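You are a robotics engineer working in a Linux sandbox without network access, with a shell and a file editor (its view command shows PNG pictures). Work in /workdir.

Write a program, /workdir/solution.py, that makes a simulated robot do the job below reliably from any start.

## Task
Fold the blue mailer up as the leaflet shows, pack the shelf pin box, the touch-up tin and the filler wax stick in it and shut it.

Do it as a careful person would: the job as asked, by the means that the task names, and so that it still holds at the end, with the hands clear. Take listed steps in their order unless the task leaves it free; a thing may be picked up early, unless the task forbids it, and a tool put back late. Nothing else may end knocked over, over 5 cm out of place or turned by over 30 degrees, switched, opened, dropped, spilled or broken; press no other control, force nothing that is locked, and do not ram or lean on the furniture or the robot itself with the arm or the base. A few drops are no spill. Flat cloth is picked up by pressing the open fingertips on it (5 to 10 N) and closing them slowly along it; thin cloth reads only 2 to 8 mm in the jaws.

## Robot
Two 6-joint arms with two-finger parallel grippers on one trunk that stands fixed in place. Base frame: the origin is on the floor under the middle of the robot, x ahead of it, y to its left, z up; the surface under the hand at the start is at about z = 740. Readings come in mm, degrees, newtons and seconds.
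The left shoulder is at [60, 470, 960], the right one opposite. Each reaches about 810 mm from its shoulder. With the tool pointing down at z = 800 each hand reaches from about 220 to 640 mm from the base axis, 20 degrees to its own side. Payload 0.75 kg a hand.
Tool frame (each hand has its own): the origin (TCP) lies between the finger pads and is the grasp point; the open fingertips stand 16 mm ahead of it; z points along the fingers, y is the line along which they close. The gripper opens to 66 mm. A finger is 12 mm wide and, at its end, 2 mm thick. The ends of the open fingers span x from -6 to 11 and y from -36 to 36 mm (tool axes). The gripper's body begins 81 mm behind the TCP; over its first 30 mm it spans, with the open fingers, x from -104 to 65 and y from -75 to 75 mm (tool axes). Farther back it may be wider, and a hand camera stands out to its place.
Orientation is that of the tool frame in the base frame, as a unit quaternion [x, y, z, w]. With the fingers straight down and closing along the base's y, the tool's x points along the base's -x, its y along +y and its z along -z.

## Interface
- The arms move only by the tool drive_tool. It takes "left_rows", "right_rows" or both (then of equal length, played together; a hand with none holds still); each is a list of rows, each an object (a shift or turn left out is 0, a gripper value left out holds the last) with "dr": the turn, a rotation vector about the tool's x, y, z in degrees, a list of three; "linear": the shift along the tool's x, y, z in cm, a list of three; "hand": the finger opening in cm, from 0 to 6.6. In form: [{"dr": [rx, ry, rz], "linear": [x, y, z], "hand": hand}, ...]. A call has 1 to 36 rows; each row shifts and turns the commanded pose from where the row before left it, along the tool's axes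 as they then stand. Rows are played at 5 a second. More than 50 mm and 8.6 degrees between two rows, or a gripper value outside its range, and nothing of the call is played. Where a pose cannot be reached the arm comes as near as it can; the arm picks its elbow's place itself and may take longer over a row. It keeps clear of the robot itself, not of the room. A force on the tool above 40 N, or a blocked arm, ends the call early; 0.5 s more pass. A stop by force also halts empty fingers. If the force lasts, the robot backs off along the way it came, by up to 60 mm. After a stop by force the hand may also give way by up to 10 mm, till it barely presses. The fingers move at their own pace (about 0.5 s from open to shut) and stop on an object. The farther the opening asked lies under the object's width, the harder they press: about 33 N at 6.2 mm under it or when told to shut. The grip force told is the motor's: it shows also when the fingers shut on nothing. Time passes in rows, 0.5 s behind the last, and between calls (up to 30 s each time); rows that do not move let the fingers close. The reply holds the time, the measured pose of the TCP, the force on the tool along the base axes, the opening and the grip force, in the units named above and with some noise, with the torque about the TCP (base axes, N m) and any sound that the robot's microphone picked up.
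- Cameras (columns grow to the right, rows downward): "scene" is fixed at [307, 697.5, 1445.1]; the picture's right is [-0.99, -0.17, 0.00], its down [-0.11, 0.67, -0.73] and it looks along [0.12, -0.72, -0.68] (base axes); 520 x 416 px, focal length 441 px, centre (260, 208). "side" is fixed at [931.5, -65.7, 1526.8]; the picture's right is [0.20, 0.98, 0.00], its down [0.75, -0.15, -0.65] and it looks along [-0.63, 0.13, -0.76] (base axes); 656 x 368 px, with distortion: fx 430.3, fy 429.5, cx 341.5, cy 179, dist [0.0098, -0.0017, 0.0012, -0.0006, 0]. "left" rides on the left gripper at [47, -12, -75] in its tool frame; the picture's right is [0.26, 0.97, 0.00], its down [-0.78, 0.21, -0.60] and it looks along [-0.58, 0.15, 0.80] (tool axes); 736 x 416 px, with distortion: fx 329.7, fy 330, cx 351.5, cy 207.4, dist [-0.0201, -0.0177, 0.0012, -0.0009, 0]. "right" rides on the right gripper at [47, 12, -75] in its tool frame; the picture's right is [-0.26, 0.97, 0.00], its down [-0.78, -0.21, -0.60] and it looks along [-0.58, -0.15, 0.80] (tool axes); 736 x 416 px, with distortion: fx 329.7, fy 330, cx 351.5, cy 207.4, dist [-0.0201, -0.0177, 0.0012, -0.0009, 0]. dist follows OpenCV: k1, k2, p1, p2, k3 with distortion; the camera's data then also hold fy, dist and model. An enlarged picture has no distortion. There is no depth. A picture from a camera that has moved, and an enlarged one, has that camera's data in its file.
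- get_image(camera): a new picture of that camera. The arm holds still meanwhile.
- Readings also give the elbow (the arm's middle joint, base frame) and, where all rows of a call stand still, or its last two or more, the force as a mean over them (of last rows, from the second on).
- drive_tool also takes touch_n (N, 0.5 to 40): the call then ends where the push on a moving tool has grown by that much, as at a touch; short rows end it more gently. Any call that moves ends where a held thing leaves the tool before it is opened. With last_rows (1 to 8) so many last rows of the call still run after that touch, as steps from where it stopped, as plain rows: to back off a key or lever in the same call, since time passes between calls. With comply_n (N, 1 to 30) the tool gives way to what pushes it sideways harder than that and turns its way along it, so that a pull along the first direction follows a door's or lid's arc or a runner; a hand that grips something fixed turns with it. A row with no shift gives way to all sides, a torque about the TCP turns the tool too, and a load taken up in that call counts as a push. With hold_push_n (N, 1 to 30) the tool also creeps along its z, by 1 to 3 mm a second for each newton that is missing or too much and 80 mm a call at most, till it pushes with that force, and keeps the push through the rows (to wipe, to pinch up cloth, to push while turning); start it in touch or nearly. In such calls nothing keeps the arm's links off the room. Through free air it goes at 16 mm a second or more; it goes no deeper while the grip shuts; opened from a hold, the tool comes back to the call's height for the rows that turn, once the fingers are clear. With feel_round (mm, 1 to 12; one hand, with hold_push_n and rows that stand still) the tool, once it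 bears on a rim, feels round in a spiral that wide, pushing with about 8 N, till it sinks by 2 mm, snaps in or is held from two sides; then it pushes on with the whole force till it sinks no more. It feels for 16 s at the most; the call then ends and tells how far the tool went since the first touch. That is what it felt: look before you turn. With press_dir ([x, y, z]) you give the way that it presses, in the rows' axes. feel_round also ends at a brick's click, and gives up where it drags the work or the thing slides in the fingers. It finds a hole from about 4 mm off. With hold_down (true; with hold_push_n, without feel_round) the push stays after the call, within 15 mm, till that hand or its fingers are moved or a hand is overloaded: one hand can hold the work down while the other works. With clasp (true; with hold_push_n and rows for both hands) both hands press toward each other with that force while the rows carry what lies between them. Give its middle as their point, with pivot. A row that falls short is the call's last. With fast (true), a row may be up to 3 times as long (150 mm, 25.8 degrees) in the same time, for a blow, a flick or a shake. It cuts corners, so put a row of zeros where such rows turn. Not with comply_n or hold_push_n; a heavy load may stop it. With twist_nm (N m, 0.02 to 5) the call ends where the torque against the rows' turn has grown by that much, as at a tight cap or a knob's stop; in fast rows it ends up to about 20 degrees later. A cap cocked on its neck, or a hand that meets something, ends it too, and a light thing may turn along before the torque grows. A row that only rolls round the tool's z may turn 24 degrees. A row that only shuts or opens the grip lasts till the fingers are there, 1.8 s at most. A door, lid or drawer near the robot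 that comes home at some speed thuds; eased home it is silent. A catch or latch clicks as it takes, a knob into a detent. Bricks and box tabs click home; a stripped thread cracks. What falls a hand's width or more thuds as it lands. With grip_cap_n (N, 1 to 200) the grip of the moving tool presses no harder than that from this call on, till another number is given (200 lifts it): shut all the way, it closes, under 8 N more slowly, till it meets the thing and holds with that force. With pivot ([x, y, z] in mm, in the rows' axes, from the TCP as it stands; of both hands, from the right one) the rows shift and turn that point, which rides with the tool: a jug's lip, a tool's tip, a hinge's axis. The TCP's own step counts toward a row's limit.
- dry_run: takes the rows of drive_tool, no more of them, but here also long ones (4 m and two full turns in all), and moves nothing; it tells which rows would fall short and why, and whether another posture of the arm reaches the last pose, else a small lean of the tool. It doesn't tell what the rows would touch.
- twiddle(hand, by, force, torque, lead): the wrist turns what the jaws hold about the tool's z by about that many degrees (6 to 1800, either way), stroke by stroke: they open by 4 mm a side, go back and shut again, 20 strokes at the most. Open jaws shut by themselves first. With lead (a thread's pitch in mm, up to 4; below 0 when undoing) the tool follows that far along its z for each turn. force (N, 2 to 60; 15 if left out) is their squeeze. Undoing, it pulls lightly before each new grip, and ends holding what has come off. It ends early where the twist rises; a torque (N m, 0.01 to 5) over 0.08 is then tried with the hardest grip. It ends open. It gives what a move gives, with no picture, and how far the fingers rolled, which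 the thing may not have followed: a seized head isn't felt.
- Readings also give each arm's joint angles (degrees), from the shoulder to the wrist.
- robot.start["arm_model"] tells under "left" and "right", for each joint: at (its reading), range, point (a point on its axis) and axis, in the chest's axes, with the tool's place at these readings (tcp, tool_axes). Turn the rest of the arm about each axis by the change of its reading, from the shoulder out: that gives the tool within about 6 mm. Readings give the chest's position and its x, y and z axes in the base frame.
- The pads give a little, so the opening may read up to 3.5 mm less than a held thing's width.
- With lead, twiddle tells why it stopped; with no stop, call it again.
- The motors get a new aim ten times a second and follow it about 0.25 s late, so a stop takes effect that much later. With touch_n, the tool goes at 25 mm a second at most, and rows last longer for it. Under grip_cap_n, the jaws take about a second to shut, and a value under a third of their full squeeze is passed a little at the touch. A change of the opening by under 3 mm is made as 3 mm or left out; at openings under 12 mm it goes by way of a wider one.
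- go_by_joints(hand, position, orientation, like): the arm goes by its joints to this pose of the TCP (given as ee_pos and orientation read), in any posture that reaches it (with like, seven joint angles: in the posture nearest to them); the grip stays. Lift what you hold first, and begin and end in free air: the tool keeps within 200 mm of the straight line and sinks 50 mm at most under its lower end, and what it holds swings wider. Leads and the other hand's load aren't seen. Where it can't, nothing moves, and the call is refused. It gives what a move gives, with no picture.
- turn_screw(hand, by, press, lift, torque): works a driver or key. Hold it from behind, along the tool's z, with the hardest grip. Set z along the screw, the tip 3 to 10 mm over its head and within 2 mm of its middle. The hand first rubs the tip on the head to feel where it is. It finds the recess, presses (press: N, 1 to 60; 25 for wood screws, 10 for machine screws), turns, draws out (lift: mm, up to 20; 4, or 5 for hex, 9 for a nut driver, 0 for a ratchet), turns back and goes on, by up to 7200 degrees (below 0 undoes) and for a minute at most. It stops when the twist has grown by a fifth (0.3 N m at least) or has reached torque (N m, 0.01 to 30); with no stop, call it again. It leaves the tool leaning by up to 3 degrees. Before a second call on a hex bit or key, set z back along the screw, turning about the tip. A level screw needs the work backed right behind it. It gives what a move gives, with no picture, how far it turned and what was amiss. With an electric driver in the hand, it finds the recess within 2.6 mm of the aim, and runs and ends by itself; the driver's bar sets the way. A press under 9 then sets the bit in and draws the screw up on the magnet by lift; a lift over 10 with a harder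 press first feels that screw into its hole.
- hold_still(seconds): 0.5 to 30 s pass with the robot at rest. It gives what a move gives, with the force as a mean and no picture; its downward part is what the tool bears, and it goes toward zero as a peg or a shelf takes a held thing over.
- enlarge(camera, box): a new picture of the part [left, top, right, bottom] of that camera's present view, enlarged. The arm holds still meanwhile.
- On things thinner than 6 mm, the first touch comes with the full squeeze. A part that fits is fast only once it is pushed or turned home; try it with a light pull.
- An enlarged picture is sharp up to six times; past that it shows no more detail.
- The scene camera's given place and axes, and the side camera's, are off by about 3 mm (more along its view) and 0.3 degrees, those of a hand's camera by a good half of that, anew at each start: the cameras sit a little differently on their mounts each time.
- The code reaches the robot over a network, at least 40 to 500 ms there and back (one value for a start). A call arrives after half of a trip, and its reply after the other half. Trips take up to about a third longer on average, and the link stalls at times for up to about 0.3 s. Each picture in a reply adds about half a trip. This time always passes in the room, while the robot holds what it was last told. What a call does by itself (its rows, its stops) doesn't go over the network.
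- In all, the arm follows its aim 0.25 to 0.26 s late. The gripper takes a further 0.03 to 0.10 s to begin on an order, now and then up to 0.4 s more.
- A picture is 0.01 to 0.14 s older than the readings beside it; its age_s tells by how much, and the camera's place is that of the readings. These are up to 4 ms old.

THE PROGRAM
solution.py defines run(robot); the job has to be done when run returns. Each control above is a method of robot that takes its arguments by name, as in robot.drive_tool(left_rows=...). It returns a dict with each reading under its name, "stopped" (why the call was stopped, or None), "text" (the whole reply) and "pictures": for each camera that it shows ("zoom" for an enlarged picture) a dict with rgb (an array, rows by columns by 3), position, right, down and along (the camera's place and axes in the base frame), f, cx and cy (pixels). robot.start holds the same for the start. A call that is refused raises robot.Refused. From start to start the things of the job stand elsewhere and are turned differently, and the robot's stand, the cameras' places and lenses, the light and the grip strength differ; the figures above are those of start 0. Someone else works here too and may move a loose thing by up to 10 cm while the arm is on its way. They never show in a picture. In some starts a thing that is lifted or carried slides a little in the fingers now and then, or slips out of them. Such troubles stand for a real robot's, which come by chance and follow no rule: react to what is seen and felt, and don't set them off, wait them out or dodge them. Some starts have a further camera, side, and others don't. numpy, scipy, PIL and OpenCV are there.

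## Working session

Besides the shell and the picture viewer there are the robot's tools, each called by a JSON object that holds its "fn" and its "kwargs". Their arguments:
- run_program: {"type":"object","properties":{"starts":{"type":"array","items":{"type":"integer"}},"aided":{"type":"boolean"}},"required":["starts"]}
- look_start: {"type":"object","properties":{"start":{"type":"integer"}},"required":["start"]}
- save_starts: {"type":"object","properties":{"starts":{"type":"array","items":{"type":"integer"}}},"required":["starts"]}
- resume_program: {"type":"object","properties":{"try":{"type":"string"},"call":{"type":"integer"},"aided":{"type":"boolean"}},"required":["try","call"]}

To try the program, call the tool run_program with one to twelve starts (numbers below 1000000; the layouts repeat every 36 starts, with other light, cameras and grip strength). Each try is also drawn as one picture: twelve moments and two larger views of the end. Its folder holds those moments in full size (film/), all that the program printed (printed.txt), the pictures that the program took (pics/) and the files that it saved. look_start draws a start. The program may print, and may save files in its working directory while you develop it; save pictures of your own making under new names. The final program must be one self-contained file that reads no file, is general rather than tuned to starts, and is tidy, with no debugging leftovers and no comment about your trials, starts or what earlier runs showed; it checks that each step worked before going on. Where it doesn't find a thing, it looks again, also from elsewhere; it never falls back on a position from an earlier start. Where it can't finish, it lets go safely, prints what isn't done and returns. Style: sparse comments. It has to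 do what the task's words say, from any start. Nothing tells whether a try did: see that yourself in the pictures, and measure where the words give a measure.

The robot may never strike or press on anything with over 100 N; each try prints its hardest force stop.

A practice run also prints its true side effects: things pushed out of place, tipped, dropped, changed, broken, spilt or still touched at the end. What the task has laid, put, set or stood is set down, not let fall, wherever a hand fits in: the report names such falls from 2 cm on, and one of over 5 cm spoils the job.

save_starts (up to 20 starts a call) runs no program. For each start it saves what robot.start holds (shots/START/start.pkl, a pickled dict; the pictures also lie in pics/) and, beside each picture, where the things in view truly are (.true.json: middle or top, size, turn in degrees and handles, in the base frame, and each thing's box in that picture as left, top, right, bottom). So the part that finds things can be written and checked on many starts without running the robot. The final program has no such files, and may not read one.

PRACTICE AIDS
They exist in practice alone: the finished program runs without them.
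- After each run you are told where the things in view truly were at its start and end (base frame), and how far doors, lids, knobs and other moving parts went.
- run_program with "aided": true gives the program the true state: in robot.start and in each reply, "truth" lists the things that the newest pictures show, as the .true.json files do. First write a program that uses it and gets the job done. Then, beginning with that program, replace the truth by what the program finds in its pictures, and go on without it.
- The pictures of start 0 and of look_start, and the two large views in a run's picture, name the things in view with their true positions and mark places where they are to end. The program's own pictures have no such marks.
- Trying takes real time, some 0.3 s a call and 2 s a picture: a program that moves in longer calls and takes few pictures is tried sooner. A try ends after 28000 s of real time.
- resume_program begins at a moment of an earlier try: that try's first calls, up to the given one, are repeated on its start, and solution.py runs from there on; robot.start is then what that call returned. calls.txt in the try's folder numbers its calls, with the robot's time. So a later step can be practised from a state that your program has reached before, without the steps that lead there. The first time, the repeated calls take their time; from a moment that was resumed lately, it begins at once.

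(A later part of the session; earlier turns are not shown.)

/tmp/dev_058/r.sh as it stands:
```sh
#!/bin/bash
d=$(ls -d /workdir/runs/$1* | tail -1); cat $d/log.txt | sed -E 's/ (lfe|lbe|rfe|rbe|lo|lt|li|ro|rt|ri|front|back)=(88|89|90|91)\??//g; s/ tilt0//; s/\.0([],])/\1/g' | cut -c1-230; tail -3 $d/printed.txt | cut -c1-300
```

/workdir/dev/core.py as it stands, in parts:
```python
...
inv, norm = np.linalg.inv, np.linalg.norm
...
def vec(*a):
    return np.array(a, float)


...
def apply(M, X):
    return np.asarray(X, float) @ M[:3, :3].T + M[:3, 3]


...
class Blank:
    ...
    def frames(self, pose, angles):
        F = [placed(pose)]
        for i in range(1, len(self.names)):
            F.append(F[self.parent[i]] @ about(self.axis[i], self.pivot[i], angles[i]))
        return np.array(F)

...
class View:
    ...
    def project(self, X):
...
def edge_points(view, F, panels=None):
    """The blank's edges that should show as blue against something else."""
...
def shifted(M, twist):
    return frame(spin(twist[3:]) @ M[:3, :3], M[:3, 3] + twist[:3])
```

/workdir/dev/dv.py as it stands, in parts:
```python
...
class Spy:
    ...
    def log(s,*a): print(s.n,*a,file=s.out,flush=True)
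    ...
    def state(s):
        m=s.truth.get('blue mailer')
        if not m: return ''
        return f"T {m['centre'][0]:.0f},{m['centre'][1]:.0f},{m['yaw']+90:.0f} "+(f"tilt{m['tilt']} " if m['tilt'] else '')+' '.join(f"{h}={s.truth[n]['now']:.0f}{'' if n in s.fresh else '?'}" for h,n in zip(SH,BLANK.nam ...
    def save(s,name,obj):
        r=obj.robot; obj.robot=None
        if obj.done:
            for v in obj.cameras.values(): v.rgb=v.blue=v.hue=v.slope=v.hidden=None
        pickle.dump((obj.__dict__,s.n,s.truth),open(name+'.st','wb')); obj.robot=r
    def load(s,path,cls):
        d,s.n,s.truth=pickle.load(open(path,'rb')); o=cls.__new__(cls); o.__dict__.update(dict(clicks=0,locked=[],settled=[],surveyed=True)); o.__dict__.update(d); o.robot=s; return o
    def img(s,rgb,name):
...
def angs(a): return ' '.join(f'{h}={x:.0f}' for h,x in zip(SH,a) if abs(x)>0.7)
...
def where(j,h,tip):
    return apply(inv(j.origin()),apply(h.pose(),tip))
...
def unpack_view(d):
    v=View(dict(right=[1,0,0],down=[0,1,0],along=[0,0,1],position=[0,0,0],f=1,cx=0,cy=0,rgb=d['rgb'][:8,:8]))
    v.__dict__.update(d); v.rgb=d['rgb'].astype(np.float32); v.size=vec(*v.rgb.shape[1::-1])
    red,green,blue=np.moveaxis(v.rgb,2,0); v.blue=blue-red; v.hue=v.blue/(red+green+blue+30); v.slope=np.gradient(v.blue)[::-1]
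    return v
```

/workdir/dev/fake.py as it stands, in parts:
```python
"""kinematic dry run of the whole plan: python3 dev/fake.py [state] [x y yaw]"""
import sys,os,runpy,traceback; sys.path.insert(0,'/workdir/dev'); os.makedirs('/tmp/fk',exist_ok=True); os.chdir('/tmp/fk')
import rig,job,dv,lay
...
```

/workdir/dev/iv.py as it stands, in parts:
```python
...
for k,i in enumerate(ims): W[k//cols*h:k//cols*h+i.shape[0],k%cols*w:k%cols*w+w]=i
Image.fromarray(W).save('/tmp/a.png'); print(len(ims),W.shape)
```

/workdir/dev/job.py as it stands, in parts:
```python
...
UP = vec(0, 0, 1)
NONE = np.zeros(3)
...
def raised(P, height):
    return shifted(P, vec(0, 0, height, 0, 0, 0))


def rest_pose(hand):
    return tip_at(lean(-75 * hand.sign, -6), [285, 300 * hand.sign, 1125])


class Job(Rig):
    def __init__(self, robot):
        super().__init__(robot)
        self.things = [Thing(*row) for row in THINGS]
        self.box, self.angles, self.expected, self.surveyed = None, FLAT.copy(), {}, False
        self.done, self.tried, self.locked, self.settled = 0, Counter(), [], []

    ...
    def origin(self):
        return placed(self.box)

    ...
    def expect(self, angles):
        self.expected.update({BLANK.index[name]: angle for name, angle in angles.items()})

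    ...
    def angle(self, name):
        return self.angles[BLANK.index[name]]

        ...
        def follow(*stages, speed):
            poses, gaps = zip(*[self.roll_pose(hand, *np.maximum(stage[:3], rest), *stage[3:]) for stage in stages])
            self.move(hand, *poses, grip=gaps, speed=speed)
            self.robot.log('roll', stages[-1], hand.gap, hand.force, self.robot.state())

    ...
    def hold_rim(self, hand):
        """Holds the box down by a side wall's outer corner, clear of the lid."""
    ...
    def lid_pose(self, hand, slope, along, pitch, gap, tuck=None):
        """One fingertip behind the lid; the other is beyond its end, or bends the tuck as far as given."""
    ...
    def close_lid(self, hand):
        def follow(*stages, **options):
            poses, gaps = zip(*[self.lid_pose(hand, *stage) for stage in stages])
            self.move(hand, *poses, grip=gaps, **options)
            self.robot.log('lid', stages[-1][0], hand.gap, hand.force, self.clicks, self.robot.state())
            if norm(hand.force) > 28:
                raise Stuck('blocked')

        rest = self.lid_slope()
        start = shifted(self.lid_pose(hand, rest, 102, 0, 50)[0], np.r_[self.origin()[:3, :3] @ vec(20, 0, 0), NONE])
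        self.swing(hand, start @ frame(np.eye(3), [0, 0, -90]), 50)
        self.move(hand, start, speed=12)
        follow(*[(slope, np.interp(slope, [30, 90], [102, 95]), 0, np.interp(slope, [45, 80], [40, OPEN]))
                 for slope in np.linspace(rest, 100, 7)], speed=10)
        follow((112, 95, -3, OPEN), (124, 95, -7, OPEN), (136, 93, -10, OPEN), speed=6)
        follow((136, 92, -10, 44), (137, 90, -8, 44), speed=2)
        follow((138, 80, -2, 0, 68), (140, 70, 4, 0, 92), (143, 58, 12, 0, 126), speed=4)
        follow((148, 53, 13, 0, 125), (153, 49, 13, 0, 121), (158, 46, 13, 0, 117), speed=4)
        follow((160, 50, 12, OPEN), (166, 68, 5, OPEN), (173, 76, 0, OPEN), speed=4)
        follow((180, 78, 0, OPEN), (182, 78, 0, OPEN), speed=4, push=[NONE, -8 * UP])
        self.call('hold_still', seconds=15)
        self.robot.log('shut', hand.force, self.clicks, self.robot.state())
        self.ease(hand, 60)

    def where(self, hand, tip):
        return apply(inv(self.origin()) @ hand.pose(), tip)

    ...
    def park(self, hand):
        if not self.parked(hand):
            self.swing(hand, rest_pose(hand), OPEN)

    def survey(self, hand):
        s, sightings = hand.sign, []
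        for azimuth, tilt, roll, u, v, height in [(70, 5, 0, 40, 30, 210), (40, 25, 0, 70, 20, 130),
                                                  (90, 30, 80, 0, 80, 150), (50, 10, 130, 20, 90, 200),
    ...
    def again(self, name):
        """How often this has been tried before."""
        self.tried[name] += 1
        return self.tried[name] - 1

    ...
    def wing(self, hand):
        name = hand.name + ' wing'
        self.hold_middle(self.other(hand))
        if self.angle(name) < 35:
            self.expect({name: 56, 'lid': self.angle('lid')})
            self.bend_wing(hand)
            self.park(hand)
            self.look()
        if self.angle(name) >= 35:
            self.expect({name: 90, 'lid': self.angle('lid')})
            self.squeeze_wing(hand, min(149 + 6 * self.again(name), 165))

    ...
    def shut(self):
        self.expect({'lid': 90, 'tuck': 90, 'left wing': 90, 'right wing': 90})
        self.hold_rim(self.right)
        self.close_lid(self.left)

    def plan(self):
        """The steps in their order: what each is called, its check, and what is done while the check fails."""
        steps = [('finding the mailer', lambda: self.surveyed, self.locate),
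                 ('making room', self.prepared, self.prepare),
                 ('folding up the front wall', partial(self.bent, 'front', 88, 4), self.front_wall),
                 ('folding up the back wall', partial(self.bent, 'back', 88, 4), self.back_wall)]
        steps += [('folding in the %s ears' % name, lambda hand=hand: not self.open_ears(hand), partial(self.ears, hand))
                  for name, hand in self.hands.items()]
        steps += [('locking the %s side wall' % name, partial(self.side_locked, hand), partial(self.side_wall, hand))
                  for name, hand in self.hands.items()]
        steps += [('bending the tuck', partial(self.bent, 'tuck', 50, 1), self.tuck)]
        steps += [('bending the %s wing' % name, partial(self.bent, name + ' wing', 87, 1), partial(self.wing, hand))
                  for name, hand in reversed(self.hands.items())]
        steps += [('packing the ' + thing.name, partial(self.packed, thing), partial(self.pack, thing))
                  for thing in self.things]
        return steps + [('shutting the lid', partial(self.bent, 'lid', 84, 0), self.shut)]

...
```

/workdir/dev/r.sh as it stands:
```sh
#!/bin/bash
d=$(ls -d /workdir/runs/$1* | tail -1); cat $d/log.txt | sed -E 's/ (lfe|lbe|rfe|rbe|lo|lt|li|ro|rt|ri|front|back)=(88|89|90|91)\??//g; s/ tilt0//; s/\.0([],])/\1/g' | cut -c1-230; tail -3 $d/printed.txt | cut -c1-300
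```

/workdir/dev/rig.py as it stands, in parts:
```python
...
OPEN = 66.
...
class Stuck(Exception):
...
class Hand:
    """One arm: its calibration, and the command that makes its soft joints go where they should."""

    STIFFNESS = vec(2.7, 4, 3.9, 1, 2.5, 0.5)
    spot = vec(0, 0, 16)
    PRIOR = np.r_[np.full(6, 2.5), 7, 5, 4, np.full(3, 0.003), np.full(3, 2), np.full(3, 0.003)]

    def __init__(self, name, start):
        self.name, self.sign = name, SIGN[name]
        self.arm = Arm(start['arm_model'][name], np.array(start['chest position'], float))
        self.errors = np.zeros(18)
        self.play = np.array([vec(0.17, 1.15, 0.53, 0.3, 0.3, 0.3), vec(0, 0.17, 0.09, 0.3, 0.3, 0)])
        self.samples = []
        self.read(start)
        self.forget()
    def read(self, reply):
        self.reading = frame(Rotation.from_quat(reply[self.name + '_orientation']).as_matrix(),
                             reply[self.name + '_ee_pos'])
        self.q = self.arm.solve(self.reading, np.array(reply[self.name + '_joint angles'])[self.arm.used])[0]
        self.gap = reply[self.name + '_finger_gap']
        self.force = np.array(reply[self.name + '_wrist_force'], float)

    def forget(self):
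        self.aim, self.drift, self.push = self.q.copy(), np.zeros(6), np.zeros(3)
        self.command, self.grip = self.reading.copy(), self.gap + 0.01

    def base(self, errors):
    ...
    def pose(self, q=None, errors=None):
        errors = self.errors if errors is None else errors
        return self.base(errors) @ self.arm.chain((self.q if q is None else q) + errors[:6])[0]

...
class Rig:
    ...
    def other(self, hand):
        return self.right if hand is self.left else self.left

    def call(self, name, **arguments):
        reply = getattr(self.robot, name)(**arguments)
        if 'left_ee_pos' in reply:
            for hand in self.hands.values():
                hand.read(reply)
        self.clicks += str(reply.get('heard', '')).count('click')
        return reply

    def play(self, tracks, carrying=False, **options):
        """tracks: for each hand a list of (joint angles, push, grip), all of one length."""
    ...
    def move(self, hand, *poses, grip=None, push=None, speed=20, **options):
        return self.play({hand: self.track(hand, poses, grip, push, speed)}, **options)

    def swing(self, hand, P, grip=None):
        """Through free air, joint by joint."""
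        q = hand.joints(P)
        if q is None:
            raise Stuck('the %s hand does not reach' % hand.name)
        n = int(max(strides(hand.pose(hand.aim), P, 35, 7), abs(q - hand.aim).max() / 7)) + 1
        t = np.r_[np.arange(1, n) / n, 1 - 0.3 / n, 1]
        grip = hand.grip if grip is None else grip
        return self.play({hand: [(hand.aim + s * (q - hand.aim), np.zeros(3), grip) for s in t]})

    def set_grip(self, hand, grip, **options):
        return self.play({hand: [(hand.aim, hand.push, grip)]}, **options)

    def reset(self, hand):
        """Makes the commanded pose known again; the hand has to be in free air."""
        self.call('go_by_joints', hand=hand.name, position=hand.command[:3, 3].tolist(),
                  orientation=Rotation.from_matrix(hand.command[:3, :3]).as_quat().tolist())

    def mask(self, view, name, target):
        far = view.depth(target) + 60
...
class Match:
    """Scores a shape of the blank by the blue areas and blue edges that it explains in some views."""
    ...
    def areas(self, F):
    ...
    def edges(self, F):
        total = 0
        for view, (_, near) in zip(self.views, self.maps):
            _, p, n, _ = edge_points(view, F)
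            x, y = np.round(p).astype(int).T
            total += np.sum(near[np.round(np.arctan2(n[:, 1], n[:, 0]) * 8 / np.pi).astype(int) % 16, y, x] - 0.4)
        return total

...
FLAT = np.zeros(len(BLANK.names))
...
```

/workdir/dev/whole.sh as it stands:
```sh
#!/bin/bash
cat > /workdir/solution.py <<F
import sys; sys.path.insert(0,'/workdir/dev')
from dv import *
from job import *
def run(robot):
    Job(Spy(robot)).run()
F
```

```bash
cd /workdir; dev/r.sh 066 | grep -v " roll " | head -120
```

```text
291 == locking the left side wall
298 miss -1.8 [ -0.4 218.9  -0.5] [-5.4 10.5  4.5]
299 scoop [ -0.4 193.2  55.3] [-1.4  1.1 -5.3] T 362,7,-2 front=92 rfe=95
305 LOOK v1 [360.6   5.8  -2.5] 0.83 lo=-1 lt=7 li=-4 err [-1.4 -1.2 -0.5] 
311 LOOK v2 [360.4   5.9  -2.5] 0.83  err [-1.6 -0.1 -0.5] !lt:2
318 miss -2.4 [ -0.5 218.3  -0.6] [-6.8 14.4  3.4]
319 scoop [  1.2 194.3  56. ] [-0.2  4.4 -4.2] T 362,5,-3 front=92 lo=8 lt=28 li=16 rfe=95
325 LOOK v3 [360.7   4.1  -2.9] 0.82 lo=-1 lt=16 li=-0 err [-1.3 -0.9  0.1] 
338 squeeze 8.4 [ 6.  -9.1 -7.3] 0 T 362,4,-3 lt=69 li=111 rfe=95
339 light 9.2 [  8.6 -10.1  -5.1] 0 T 362,4,-3 lt=70 li=111 rfe=95
342 NOTE drive_tool None {'heard': 'click, click'}
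342 drag 9.0 [-2.6 90.7 10.6] [ 4.8 -9.3 16.5] 2 T 359,6,-1 lt=81 li=99 rfe=95
343 light 10.4 [-1.9 -2.4 -4.7] 2 T 359,6,-1 lt=81 li=99 rfe=95
348 rim [ 0.3 88.1 63. ] [ 5.3 -5.4 31.1] 2 T 359,6,-1 lid=-52 lw=12 rfe=95
354 LOOK v4 [357.1   5.7  -1.1] 0.75 back=87 lt=98 err [-1.9 -1.3 -0.1] !lfe:90 !lt:90
354 == locking the right side wall
361 miss -1.0 [  -2.1 -219.7   -0.2] [ -6.1 -13.    7. ]
362 scoop [  -2.  -198.6   52.7] [-0.3 -3.  -3.1] T 359,7,-1 ro=4 rt=27 ri=19
368 LOOK v5 [357.4   6.4  -1. ] 0.84 ro=-2 rt=12 ri=5 err [-1.6 -0.6 -0. ] 
380 NOTE drive_tool stopped in row 2 (right hand): the held thing left the tool; the commanded pose is now the measured one {}
382 squeeze 8.7 [ 1.3  1.8 -4.9] 0 T 359,9,-1 rt=74 ri=106
383 light 9.5 [ 4.2  6.7 -3.5] 0 T 359,10,-1 rt=74 ri=106
386 NOTE drive_tool None {'heard': 'click, click'}
386 drag 8.7 [ -4.4 -97.6  10.8] [-2.4 -2.3 15.8] 2 T 351,0,-1 rt=80 ri=100
387 light 9.0 [-2.3 -2.5 -1.9] 2 T 354,4,-1 rt=80 ri=100
392 rim [ -0.6 -88.   63. ] [ 4.9  6.9 23.1] 2 T 354,4,-1 tilt1 lid=-52
398 LOOK v6 [352.7   3.2  -0.6] 0.66 rt=101 ri=86 err [-1.3 -0.8  0.4] !rfe:90 !rt:90
398 == bending the tuck
408 LOOK v7 [352.6   3.3  -0.6] 0.68  err [-1.4 -0.7  0.4] 
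418 LOOK v8 [352.7   3.3  -0.6] 0.68  err [-1.3 -0.7  0.4] 
428 LOOK v9 [352.8   3.2  -0.6] 0.68  err [-1.2 -0.8  0.4] 
438 LOOK v10 [352.8   3.2  -0.6] 0.68  err [-1.2 -0.8  0.4] 
445 flap 2.0 [-1.1 -1.6  0.8] T 354,4,-1 lid=-48 tuck=-2
446 bent 2.0 [1.1 1.2 3.1] T 361,3,1 lid=-48 tuck=102
456 LOOK v11 [359.6   2.1  -0.2] 0.71 lid=-50 tuck=59 err [-1.4 -0.9 -0.2] 
456 == bending the right wing
462 flap 2.0 [-6.2 -2.4  2.6] T 359,2,-1 tilt1 lid=-49
463 bent 2.0 [ -5.8 -11.   -0.7] T 357,1,-2 tilt2 lid=-50 tuck=58 rw=98
470 LOOK v12 [353.5   7.9  -2.5] 0.79 lid=-50 rw=55 err [-1.5  0.9 -0.5] 
473 wing 22.7 [-4.6 -4.1  2.9] T 358,10,0 lid=-43 tuck=58 rw=147
474 held 22.7 [-1.  -2.5  1.9] T 358,10,1 lid=-43 tuck=58 rw=148
482 LOOK v13 [355.3   9.   -0.3] 0.71 lid=-49 rw=82 err [-1.7  0.  -0.3] 
492 LOOK v14 [355.4   8.7  -0.3] 0.72  err [-1.6 -0.3 -0.3] 
498 wing 19.0 [-6.8 -4.7  3.4] T 355,36,7 rw=93
499 held 19.0 [-2.9 -2.1  2.6] T 355,38,8 
507 LOOK v15 [353.5  37.4   7.6] 0.77 lid=-52 rw=82 err [-1.5 -0.6 -0.4] 
511 LOOK v16 [353.7  37.5   7.6] 0.76 lid=-52 rw=82 err [-1.3 -0.5 -0.4] 
521 LOOK v17 [353.7  37.5   7.6] 0.77  err [-1.3 -0.5 -0.4] 
525 LOOK v18 [353.7  37.5   7.6] 0.77  err [-1.3 -0.5 -0.4] 
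535 LOOK v19 [353.6  37.6   7.6] 0.78  err [-1.4 -0.4 -0.4] 
539 LOOK v20 [353.6  37.5   7.6] 0.77  err [-1.4 -0.5 -0.4] 
549 LOOK v21 [353.6  37.6   7.6] 0.78  err [-1.4 -0.4 -0.4] 
553 LOOK v22 [353.7  37.6   7.6] 0.77  err [-1.3 -0.4 -0.4] 
563 LOOK v23 [353.7  37.5   7.6] 0.77  err [-1.3 -0.5 -0.4] 
567 LOOK v24 [353.7  37.6   7.6] 0.77  err [-1.3 -0.4 -0.4] 
573 wing 15.7 [-9.4 -5.7  3.1] T 351,64,16 rw=92
574 held 15.7 [-2.8 -3.   2.5] T 351,64,16 rw=92
582 LOOK v25 [349.2  64.   16.2] 0.83 lid=-53 rw=82 err [-1.8  0.   0.2] 
586 LOOK v26 [349.2  64.1  16.2] 0.84 lid=-53 rw=82 err [-1.8  0.1  0.2] 
596 LOOK v27 [355.6  47.6  16.7] 0.85  err [-1.4 -0.4 -0.3] 
600 LOOK v28 [355.7  47.6  16.7] 0.83  err [-1.3 -0.4 -0.3] 
610 LOOK v29 [360.   37.5  17.5] 0.84  err [-2.  -0.5 -0.5] 
614 LOOK v30 [360.   37.6  17.5] 0.83  err [-2.  -0.4 -0.5] 
624 LOOK v31 [360.1  37.5  17.5] 0.84  err [-1.9 -0.5 -0.5] 
628 LOOK v32 [360.   37.6  17.5] 0.83  err [-2.  -0.4 -0.5] 
638 LOOK v33 [360.1  37.4  17.6] 0.84  err [-1.9 -0.6 -0.4] 
642 LOOK v34 [360.   37.4  17.5] 0.84  err [-2.  -0.6 -0.5] 
646 STUCK the right hand does not reach
656 LOOK v35 [358.9  41.2  17.5] 0.83 lid=-53 rw=82 err [-2.1  0.2  0.5] 
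666 LOOK v36 [362.2   1.9   0.1] 0.72  err [-1.8 -0.1  0.1] 
672 wing 11.2 [-6.4 -5.3  2.9] T 364,2,0 lid=-52 tuck=57 rw=168
673 held 11.5 [-1.8 -1.9  2.3] T 364,2,0 lid=-53 tuck=57 rw=167
681 LOOK v37 [362.4   1.9   0.3] 0.73 lid=-57 rw=100 err [-1.6 -0.1  0.3] 
681 == bending the left wing
687 flap 2.0 [-8.   5.2  2.2] T 364,2,0 lid=-56 lw=12
688 bent 2.0 [-9.5 11.1  0.2] T 364,2,0 lid=-55 tuck=57 lw=101
695 LOOK v38 [362.2   0.9   0.3] 0.81 lid=-56 lw=57 err [-1.8 -1.1  0.3] 
698 wing 22.7 [-8.3  6.7  5.3] T 364,2,0 lid=-56 tuck=57 lw=148
699 held 22.4 [-3.   3.   2.6] T 364,2,0 lid=-56 tuck=57 lw=149
707 LOOK v39 [362.3   1.4   0.1] 0.74 lid=-58 lw=88 err [-1.7 -0.6  0.1] 
707 == packing the shelf pin box
709 see i40 shelf left 0.89 [427. 407. 123.] err [-1. -1.] 1
712 see i41 shelf left 0.94 [426. 408. 123.] err [-2.  0.] 1
714 down [-1.9 -0.2 -1.3] [ 0.4 -0.6  3.2]
715 grip 43.4
717 see i42 shelf left 0.66 [360.  38.   0.] err [-2.8 -0.4] 0
717 slide [-4. -0.  0.]
719 set [ 0.2  2.8 -1.8] [ 2.  -2.4  1.2] 43.4
726 LOOK v43 [362.6   4.6   0.5] 0.75  err [-1.4 -0.4  0.5] 
728 see i44 shelf left 0.49 [360.  43.   0.] err [-7.7 -0.4] 0
728 == packing the touch-up tin
730 see i45 touch left 0.67 [334. 494.   0.] err [-2.  -0.5] 0
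733 see i46 touch left 0.88 [334. 494.   0.] err [-2.  -0.5] 0
735 down [-2.7  0.6 -0.5] [ 0.6 -1.2  2.7]
736 grip 47.0
738 see i47 touch left 0.5 [364. -43.   0.] err [-0.6 -1.1] 0
738 slide [ 0. -2.  0.]
740 set [-0.9  0.8 -1.1] [ 1.5 -1.5  3.9] 47.3
747 LOOK v48 [362.2   4.6   0.4] 0.75  err [-1.8 -0.4  0.4] 
749 see i49 touch left 0.9 [362. -39.   0.] err [-2.4 -0.4] 0
749 == packing the filler wax stick
752 see i50 fille right 0.88 [ 516. -300.  159.] err [ 1. -1.] 1
755 see i51 fille right 0.87 [ 513. -299.  159.] err [-2.  0.] 1
757 down [-2.  -0.3  0.3] [0.4 0.3 1.8]
758 grip 19.6
760 see i52 fille right 0.86 [365.  -1.   0.] err [-4.9 -0.4] 0
760 slide [ 0.  0. -0.]
762 set [-1.6 -0.7 -0.3] [1.  0.8 2.2] 19.6
769 LOOK v53 [362.3   4.5   0.4] 0.75  err [-1.7 -0.5  0.4] 
771 see i54 fille right 0.81 [368.  -1.   3.] err [-0.7 -0.5] 2
771 == shutting the lid
777 lid 100.0 63.8 [ 8.2 -5.6  3.2] 0 T 364,5,0 lid=6 tuck=57 rw=100 rt=94 ri=86
778 lid 136 64.1 [ 1.9 -0.4  2.8] 0 T 364,5,0 lid=44 tuck=57 rw=100 rt=94 ri=86
779 lid 137 43.7 [ 7.1 -6.1 -0.5] 0 T 364,5,0 lid=42 tuck=57 rw=100 rt=94 ri=86
780 lid 143 41.7 [-2.3 -0.8  4.7] 0 T 364,5,0 lid=57 tuck=114 rw=100 rt=94 ri=86
781 lid 158 54.3 [-1.5  0.5  7.3] 0 T 364,5,0 lid=65 tuck=110 rw=100 rt=94 ri=86
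782 lid 173 66.1 [-3.7  5.3  4. ] 0 T 364,5,0 lid=77 tuck=100 rw=100 rt=94 ri=86
783 lid 182 65.8 [ 2.   5.8 28.4] 0 T 364,5,0 lid=80 tuck=98 rw=100 rt=94 ri=86
783 STUCK blocked
793 LOOK v55 [362.7   2.2   0.2] 0.73 lid=81 tuck=92 lw=92 rw=92 err [-1.3  0.2  0.2] !rw:100 !ri:86
```

```bash
cd /workdir; dev/r.sh 066 | grep -v " roll " | tail -n +121 | head -40; sed -n 1,3p runs/066_start38/calls.txt | cut -c1-200; ls runs/066_start38/*.st | tr '\n' ' '
```

```text
799 lid 100.0 65.8 [-7.6  6.6 -0.8] 0 T 364,3,0 lid=80 tuck=98 rw=100 rt=94 ri=86
800 lid 136 65.8 [ 1.  -0.4  1.5] 0 T 364,3,0 lid=80 tuck=98 rw=100 rt=94 ri=86
801 lid 137 43.7 [ 7.1 -6.7 -1. ] 0 T 364,3,0 lid=80 tuck=98 rw=100 rt=94 ri=86
802 lid 143 43.4 [ 0.5 -0.2  2.1] 0 T 364,3,0 lid=80 tuck=98 rw=100 rt=94 ri=86
803 lid 158 55.2 [ 1.9 -0.4  4.1] 0 T 364,3,0 lid=86 tuck=94 rw=100 rt=94 ri=86
804 lid 173 65.8 [-5.7  6.3  1.4] 0 T 364,3,0 lid=87 tuck=92 rw=100 rt=94 ri=86
805 lid 182 66.1 [ 1.1 -0.1 16.2] 0 T 364,3,0 rw=100 rt=94 ri=86
806 shut [ 1.3  1.7 13.4] 0 T 364,3,0 rw=100 rt=94 ri=86
814 LOOK v56 [362.8   2.8   0.2] 0.67 lid=83 tuck=91 lw=88 rw=92 err [-1.2 -0.2  0.2] !rw:100 !ri:86
820 lid 100.0 66.1 [-7.2  6.9 -1.1] 0 T 364,3,0 rw=100 rt=94 ri=86
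821 lid 136 66.1 [ 0.7 -1.   3.2] 0 T 364,3,0 rw=100 rt=94 ri=86
822 lid 137 44.0 [ 6.6 -6.7 -1.6] 0 T 364,3,0 rw=100 rt=94 ri=86
823 lid 143 43.1 [ 1.5 -1.7  2.8] 0 T 364,3,0 rw=100 rt=94 ri=86
824 lid 158 56.0 [ 1.3 -1.2  3.7] 0 T 364,3,0 rw=100 rt=94 ri=86
825 lid 173 65.8 [-5.8  5.8  0.8] 0 T 364,3,0 rw=100 rt=94 ri=86
826 lid 182 65.8 [ 1.1  2.1 14.6] 0 T 364,3,0 rw=100 rt=94 ri=86
827 shut [-0.3  1.7 15.8] 0 T 364,3,0 rw=100 rt=94 ri=86
835 LOOK v57 [362.7   2.8   0.1] 0.67 lid=83 tuck=91 lw=92 rw=92 err [-1.3 -0.2  0.1] !rw:100 !ri:86
841 lid 100.0 65.8 [-6.3  6.7 -0.8] 0 T 364,3,0 rw=100 rt=94 ri=86
842 lid 136 65.8 [ 1.6 -0.8  3.2] 0 T 364,3,0 rw=100 rt=94 ri=86
843 lid 137 43.4 [ 6.1 -6.5 -2.4] 0 T 364,3,0 rw=100 rt=94 ri=86
844 lid 143 42.8 [2.3 0.  3.1] 0 T 364,3,0 rw=100 rt=94 ri=86
845 lid 158 53.8 [ 1.9 -0.7  2. ] 0 T 364,3,0 rw=100 rt=94 ri=86
846 lid 173 65.5 [-5.4  5.8  1.7] 0 T 364,3,0 rw=100 rt=94 ri=86
847 lid 182 65.5 [ 0.5  0.9 14.3] 0 T 364,3,0 rw=100 rt=94 ri=86
848 shut [-0.3  1.7 13.6] 0 T 364,3,0 rw=100 rt=94 ri=86
856 LOOK v58 [362.6   2.9   0.1] 0.70 lid=85 tuck=89 lw=88 rw=92 err [-1.4 -0.1  0.1] !rw:100 !ri:86
1 0.9 s go_by_joints
2 1.8 s go_by_joints
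3 4.8 s drive_tool
runs/066_start38/s291.st runs/066_start38/s311.st runs/066_start38/s354.st runs/066_start38/s398.st runs/066_start38/s456.st runs/066_start38/s482.st runs/066_start38/s511.st runs/066_start38/s586.st runs/066_start38/s656.st runs/066_start38/s681.st runs/066_start38/s707.st runs/066_start38/s726.st runs/066_start38/s728.st runs/066_start38/s747.st runs/066_start38/s749.st runs/066_start38/s769.st runs/066_start38/s771.st runs/066_start38/s793.st runs/066_start38/s814.st runs/066_start38/s835.st runs/066_start38/s856.st 
```

View /workdir/runs/066_start38/film.png

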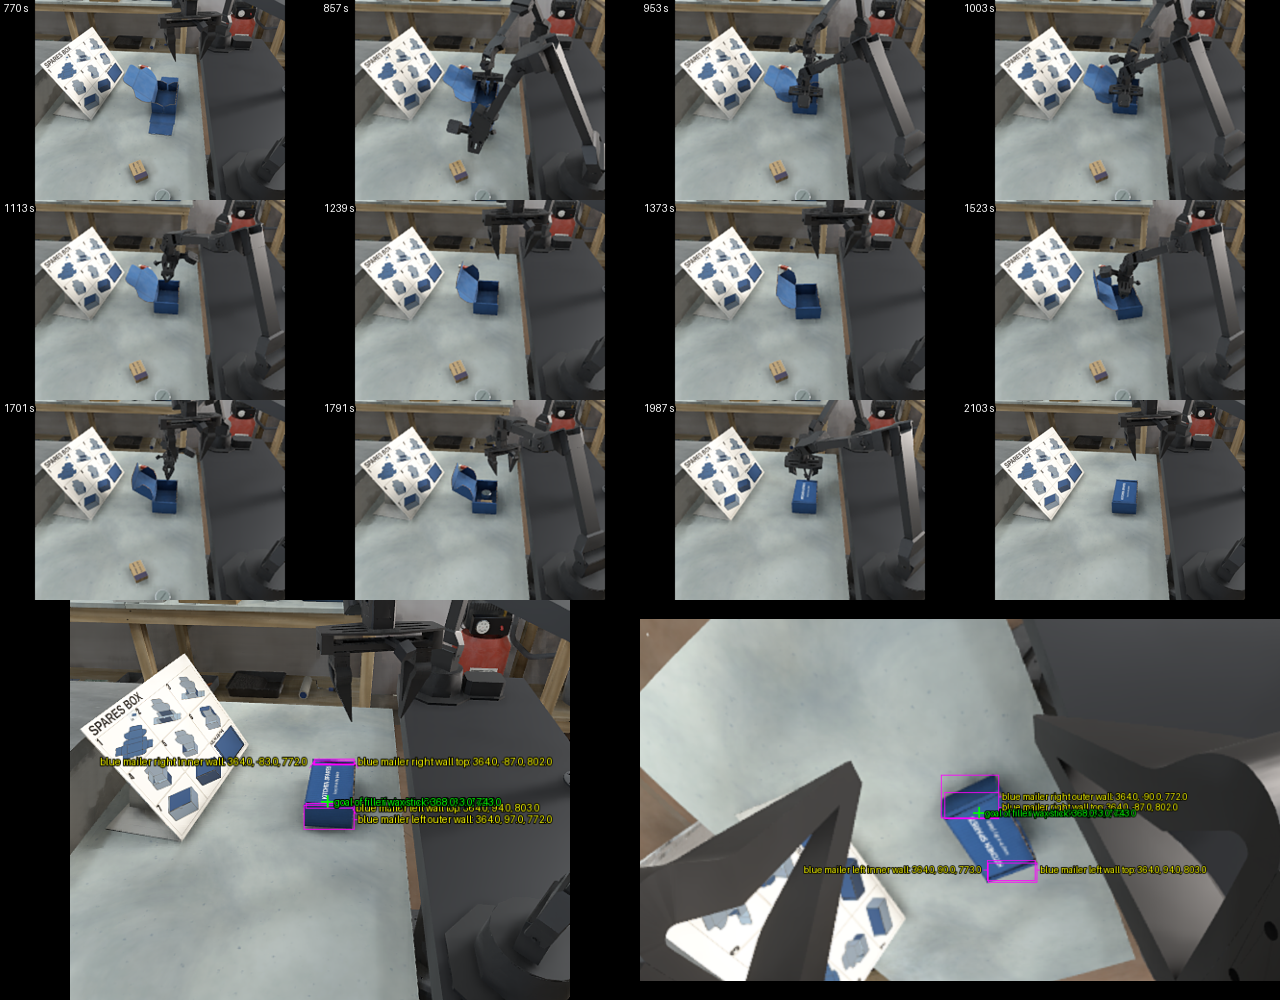

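```bash
cd /workdir; cat > dev/ov.py <<'E'
"""overlay: python3 dev/ov.py 'NNN*/vNNN.pkl' [t]  (t: truth angles)"""
import sys,glob,pickle; sys.path.insert(0,'/workdir/dev')
from dv import *
d=pickle.load(open(glob.glob('/workdir/runs/'+sys.argv[1])[0],'rb')); tiles=[]
a=d['angles'].copy()
if len(sys.argv)>2: a=np.array([d['truth'][n]['now'] if n in d['truth'] else x for n,x in zip(BLANK.names,a)])
print(angs(d['angles'])); print(angs(a))
F=BLANK.frames(d['box'],a); X=np.vstack([apply(M,c) for M,c in zip(F,BLANK.corners)])
for p in d['views']:
    v=unpack_view(p); q=v.project(X); lo=np.maximum(q.min(0)-15,0).astype(int); hi=np.minimum(q.max(0)+15,v.size).astype(int)
    im=p['rgb'][lo[1]:hi[1],lo[0]:hi[0]]; k=min(600/im.shape[1],450/im.shape[0]); im=cv2.resize(im,None,fx=k,fy=k,interpolation=cv2.INTER_CUBIC)
    im=np.clip(im*1.5,0,255).astype(np.uint8)
    _,P,n,_=edge_points(v,F)
    for x in P: cv2.circle(im,tuple(np.int32((x+.5-lo)*k)),1,(255,255,0),-1)
    t=np.zeros((450,600,3),np.uint8); t[:im.shape[0],:im.shape[1]]=im[:450,:600]; tiles.append(t)
tiles+=[tiles[0]*0]*(len(tiles)%2)
Image.fromarray(np.vstack([np.hstack(tiles[i:i+2]) for i in range(0,len(tiles),2)])).save('/tmp/a.png')
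E
python3 dev/ov.py '066*/v056.pkl' t
```

```text
front=89 back=91 lid=83 tuck=91 lfe=90 lbe=90 lw=88 lo=90 lt=90 li=90 rfe=90 rbe=90 rw=92 ro=90 rt=90 ri=90
front=89 back=91 lid=91 tuck=88 lfe=90 lbe=90 lw=89 lo=90 lt=89 li=91 rfe=90 rbe=90 rw=100 ro=90 rt=93 ri=86
```

View /tmp/a.png

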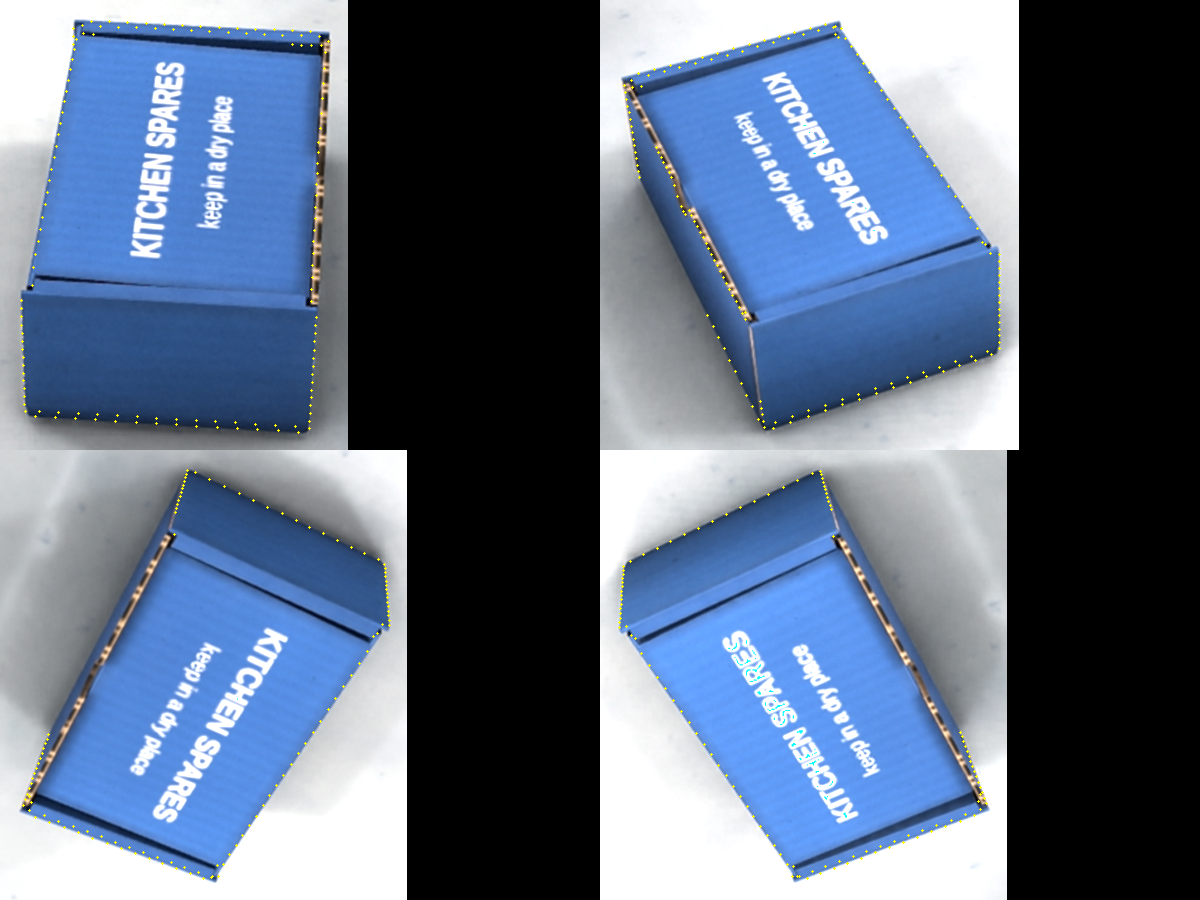

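```bash
cd /workdir; cat > /tmp/sc.py <<'E'
import sys,glob,pickle; sys.path.insert(0,'/workdir/dev')
from dv import *
for f in ('055','056','057','058'):
    d=pickle.load(open(glob.glob('/workdir/runs/066*/v%s.pkl'%f)[0],'rb'))
    views=[unpack_view(p) for p in d['views']]
    print(f,d['truth']['lid']['now'],d['truth']['back']['now'])
    for vs in (views,views[:1]+views[2:]):
        m=Match(vs,d['box'][:3]+[0,0,40]); out=[]
        for lid in (70,74,78,80,82,84,86,88,90,92):
            a=np.full(17,90.); a[0]=0; a[BLANK.index['lid']]=lid; a[BLANK.index['tuck']]=180-lid-2
            F=BLANK.frames(d['box'],a); out.append(f'{lid}:{m.areas(F)/60:.0f}+{m.edges(F):.0f}')
        print('  ',*out)
E
python3 /tmp/sc.py
```

```text
055 79.6 90.8
   70:1147+180 74:1165+195 78:1183+232 80:1191+246 82:1193+240 84:1188+228 86:1186+219 88:1186+223 90:1186+223 92:1186+224
   70:857+120 74:871+130 78:884+155 80:890+164 82:892+160 84:888+153 86:887+145 88:887+149 90:887+149 92:887+149
056 91.4 91.1
   70:1147+191 74:1163+201 78:1180+218 80:1187+231 82:1194+242 84:1199+251 86:1200+252 88:1200+250 90:1200+251 92:1200+251
   70:860+126 74:872+133 78:885+146 80:890+156 82:895+162 84:898+168 86:899+168 88:899+167 90:899+167 92:899+167
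057 91.5 91.0
   70:1148+189 74:1164+199 78:1181+218 80:1188+230 82:1195+242 84:1200+249 86:1201+251 88:1201+249 90:1201+250 92:1201+250
   70:861+126 74:873+133 78:886+147 80:891+156 82:896+163 84:899+168 86:900+168 88:900+167 90:900+167 92:900+167
058 91.5 91.0
   70:1148+191 74:1164+202 78:1181+220 80:1188+233 82:1195+244 84:1200+252 86:1201+254 88:1201+252 90:1201+253 92:1201+253
   70:861+127 74:873+135 78:886+149 80:891+158 82:896+164 84:899+170 86:900+170 88:900+169 90:900+169 92:900+169
```

```bash
cd /workdir; python3 - <<'E'
s=open('dev/job.py').read()
def rep(a,b,n=1):
    global s
    assert s.count(a)>=1,a
    s=s.replace(a,b)
def between(a,b,new):
    global s
    i=s.index(a); k=s.index(b,i); s=s[:i]+new+s[k:]
between("        follow((160, 50, 12, OPEN), (166","    def where(self",'''        follow((160, 50, 12, OPEN), (166, 68, 5, OPEN), speed=4)
        holder = self.other(hand)
        P, aside = holder.pose(holder.aim), np.r_[self.origin()[:3, 1] * holder.sign, NONE]
        self.move(holder, P, raised(P, 4), raised(shifted(P, 25 * aside), 20), raised(shifted(P, 80 * aside), 70))
        follow((173, 76, 0, OPEN), speed=4)
        self.press_lid(hand)

    def press_lid(self, hand):
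        poses = [self.lid_pose(hand, slope, 78, 0, OPEN)[0] for slope in (180, 182)]
        self.move(hand, *poses, speed=4, push=[NONE, -8 * UP])
        self.call('hold_still', seconds=15)
        self.lid_home = self.where(hand, (8, hand.sign * hand.gap / 2, 16))[2] < 67
        self.robot.log('shut', self.where(hand, (8, hand.sign * hand.gap / 2, 16)), hand.force, self.robot.state())

''')
between("        self.expect({'lid': 90, 'tuck': 90","    def plan(self):",'''        self.expect({'lid': 90, 'tuck': 90, 'left wing': 90, 'right wing': 90})
        if self.angle('lid') < 68:
            self.hold_rim(self.right)
            self.close_lid(self.left)
        else:
            self.swing(self.left, raised(self.lid_pose(self.left, 180, 78, 0, OPEN)[0], 70), OPEN)
            self.press_lid(self.left)

    def is_shut(self):
        return self.lid_home and self.angle('lid') > 82 and self.angle('tuck') > 75

''')
rep("partial(self.bent, 'lid', 84, 0), self.shut","self.is_shut, self.shut")
rep("self.box, self.angles, self.expected, self.surveyed = None, FLAT.copy(), {}, False","self.box, self.angles, self.expected = None, FLAT.copy(), {}\n        self.surveyed = self.lid_home = False")
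rep("min(149 + 6 * self.again(name), 165)","min(154 + 5 * self.again(name), 165)")
rep("name + ' wing', 87, 1)","name + ' wing', 86.5, 1)")
rep('''            self.swing(hand, rest_pose(hand), OPEN)

    def survey''','''            self.swing(hand, rest_pose(hand), OPEN)
            if hand.unsure:
                self.reset(hand)

    def survey''')
open('dev/job.py','w').write(s)
s=open('dev/rig.py').read()
between("            if why:\n","        return reply\n\n    def track",'''            if why:
                holds = {hand: [(hand.aim, hand.push, hand.grip)] for hand in self.hands.values()
                         if hand not in tracks and norm(hand.push)}
                for hand in self.hands.values():
                    hand.forget()
                row = re.search(r'row (\\d+).*left the tool', why)
                if carrying or not row:
                    raise Stuck(why)
                if holds:
                    self.play(holds)
                rest = step[min(k + int(row[1]), len(step) - 1)]
                return self.play({hand: steps[rest:] for hand, steps in tracks.items()}, **options)
''')
rep("        self.command, self.grip = self.reading.copy(), self.gap + 0.01\n","        self.command, self.grip, self.unsure = self.reading.copy(), self.gap + 0.01, True\n")
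rep('''                  orientation=Rotation.from_matrix(hand.command[:3, :3]).as_quat().tolist())
''','''                  orientation=Rotation.from_matrix(hand.command[:3, :3]).as_quat().tolist())
        hand.unsure = False
''')
rep('''        grip = hand.grip if grip is None else grip
        return self.play({hand: [(hand.aim + s * (q - hand.aim), np.zeros(3), grip) for s in t]})
''','''        grip = hand.grip if grip is None else grip
        self.play({hand: [(hand.aim + s * (q - hand.aim), np.zeros(3), grip) for s in t]})
        if norm((hand.pose() - P)[:3, 3]) > 8: self.robot.log('OFF', hand.name, (hand.pose() - P)[:3, 3])
''')
between("    def set_grip(","    def reset(","")
rep("    spot = vec(0, 0, 16)\n","    spot = vec(0, 0, 16)\n    unsure = False\n")
open('dev/rig.py','w').write(s)
s=open('dev/dv.py').read()
rep("surveyed=True","surveyed=True,lid_home=False")
open('dev/dv.py','w').write(s)
E
grep -n "set_grip" dev/job.py; python3 dev/fake.py | cut -c1-150 | tail -4; dev/whole.sh
```

```text
CLOSE side_wall:916 seat_tabs:359 (6, 'right', 'rail/cam')
CLOSE side_wall:916 seat_tabs:368 (10, 'right', 'rail/cam')
CLOSE side_wall:916 seat_tabs:379 (10, 'left', 'rail/cam')
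CLOSE side_wall:917 ease:116 (10, 'left', 'cam/rail')
```

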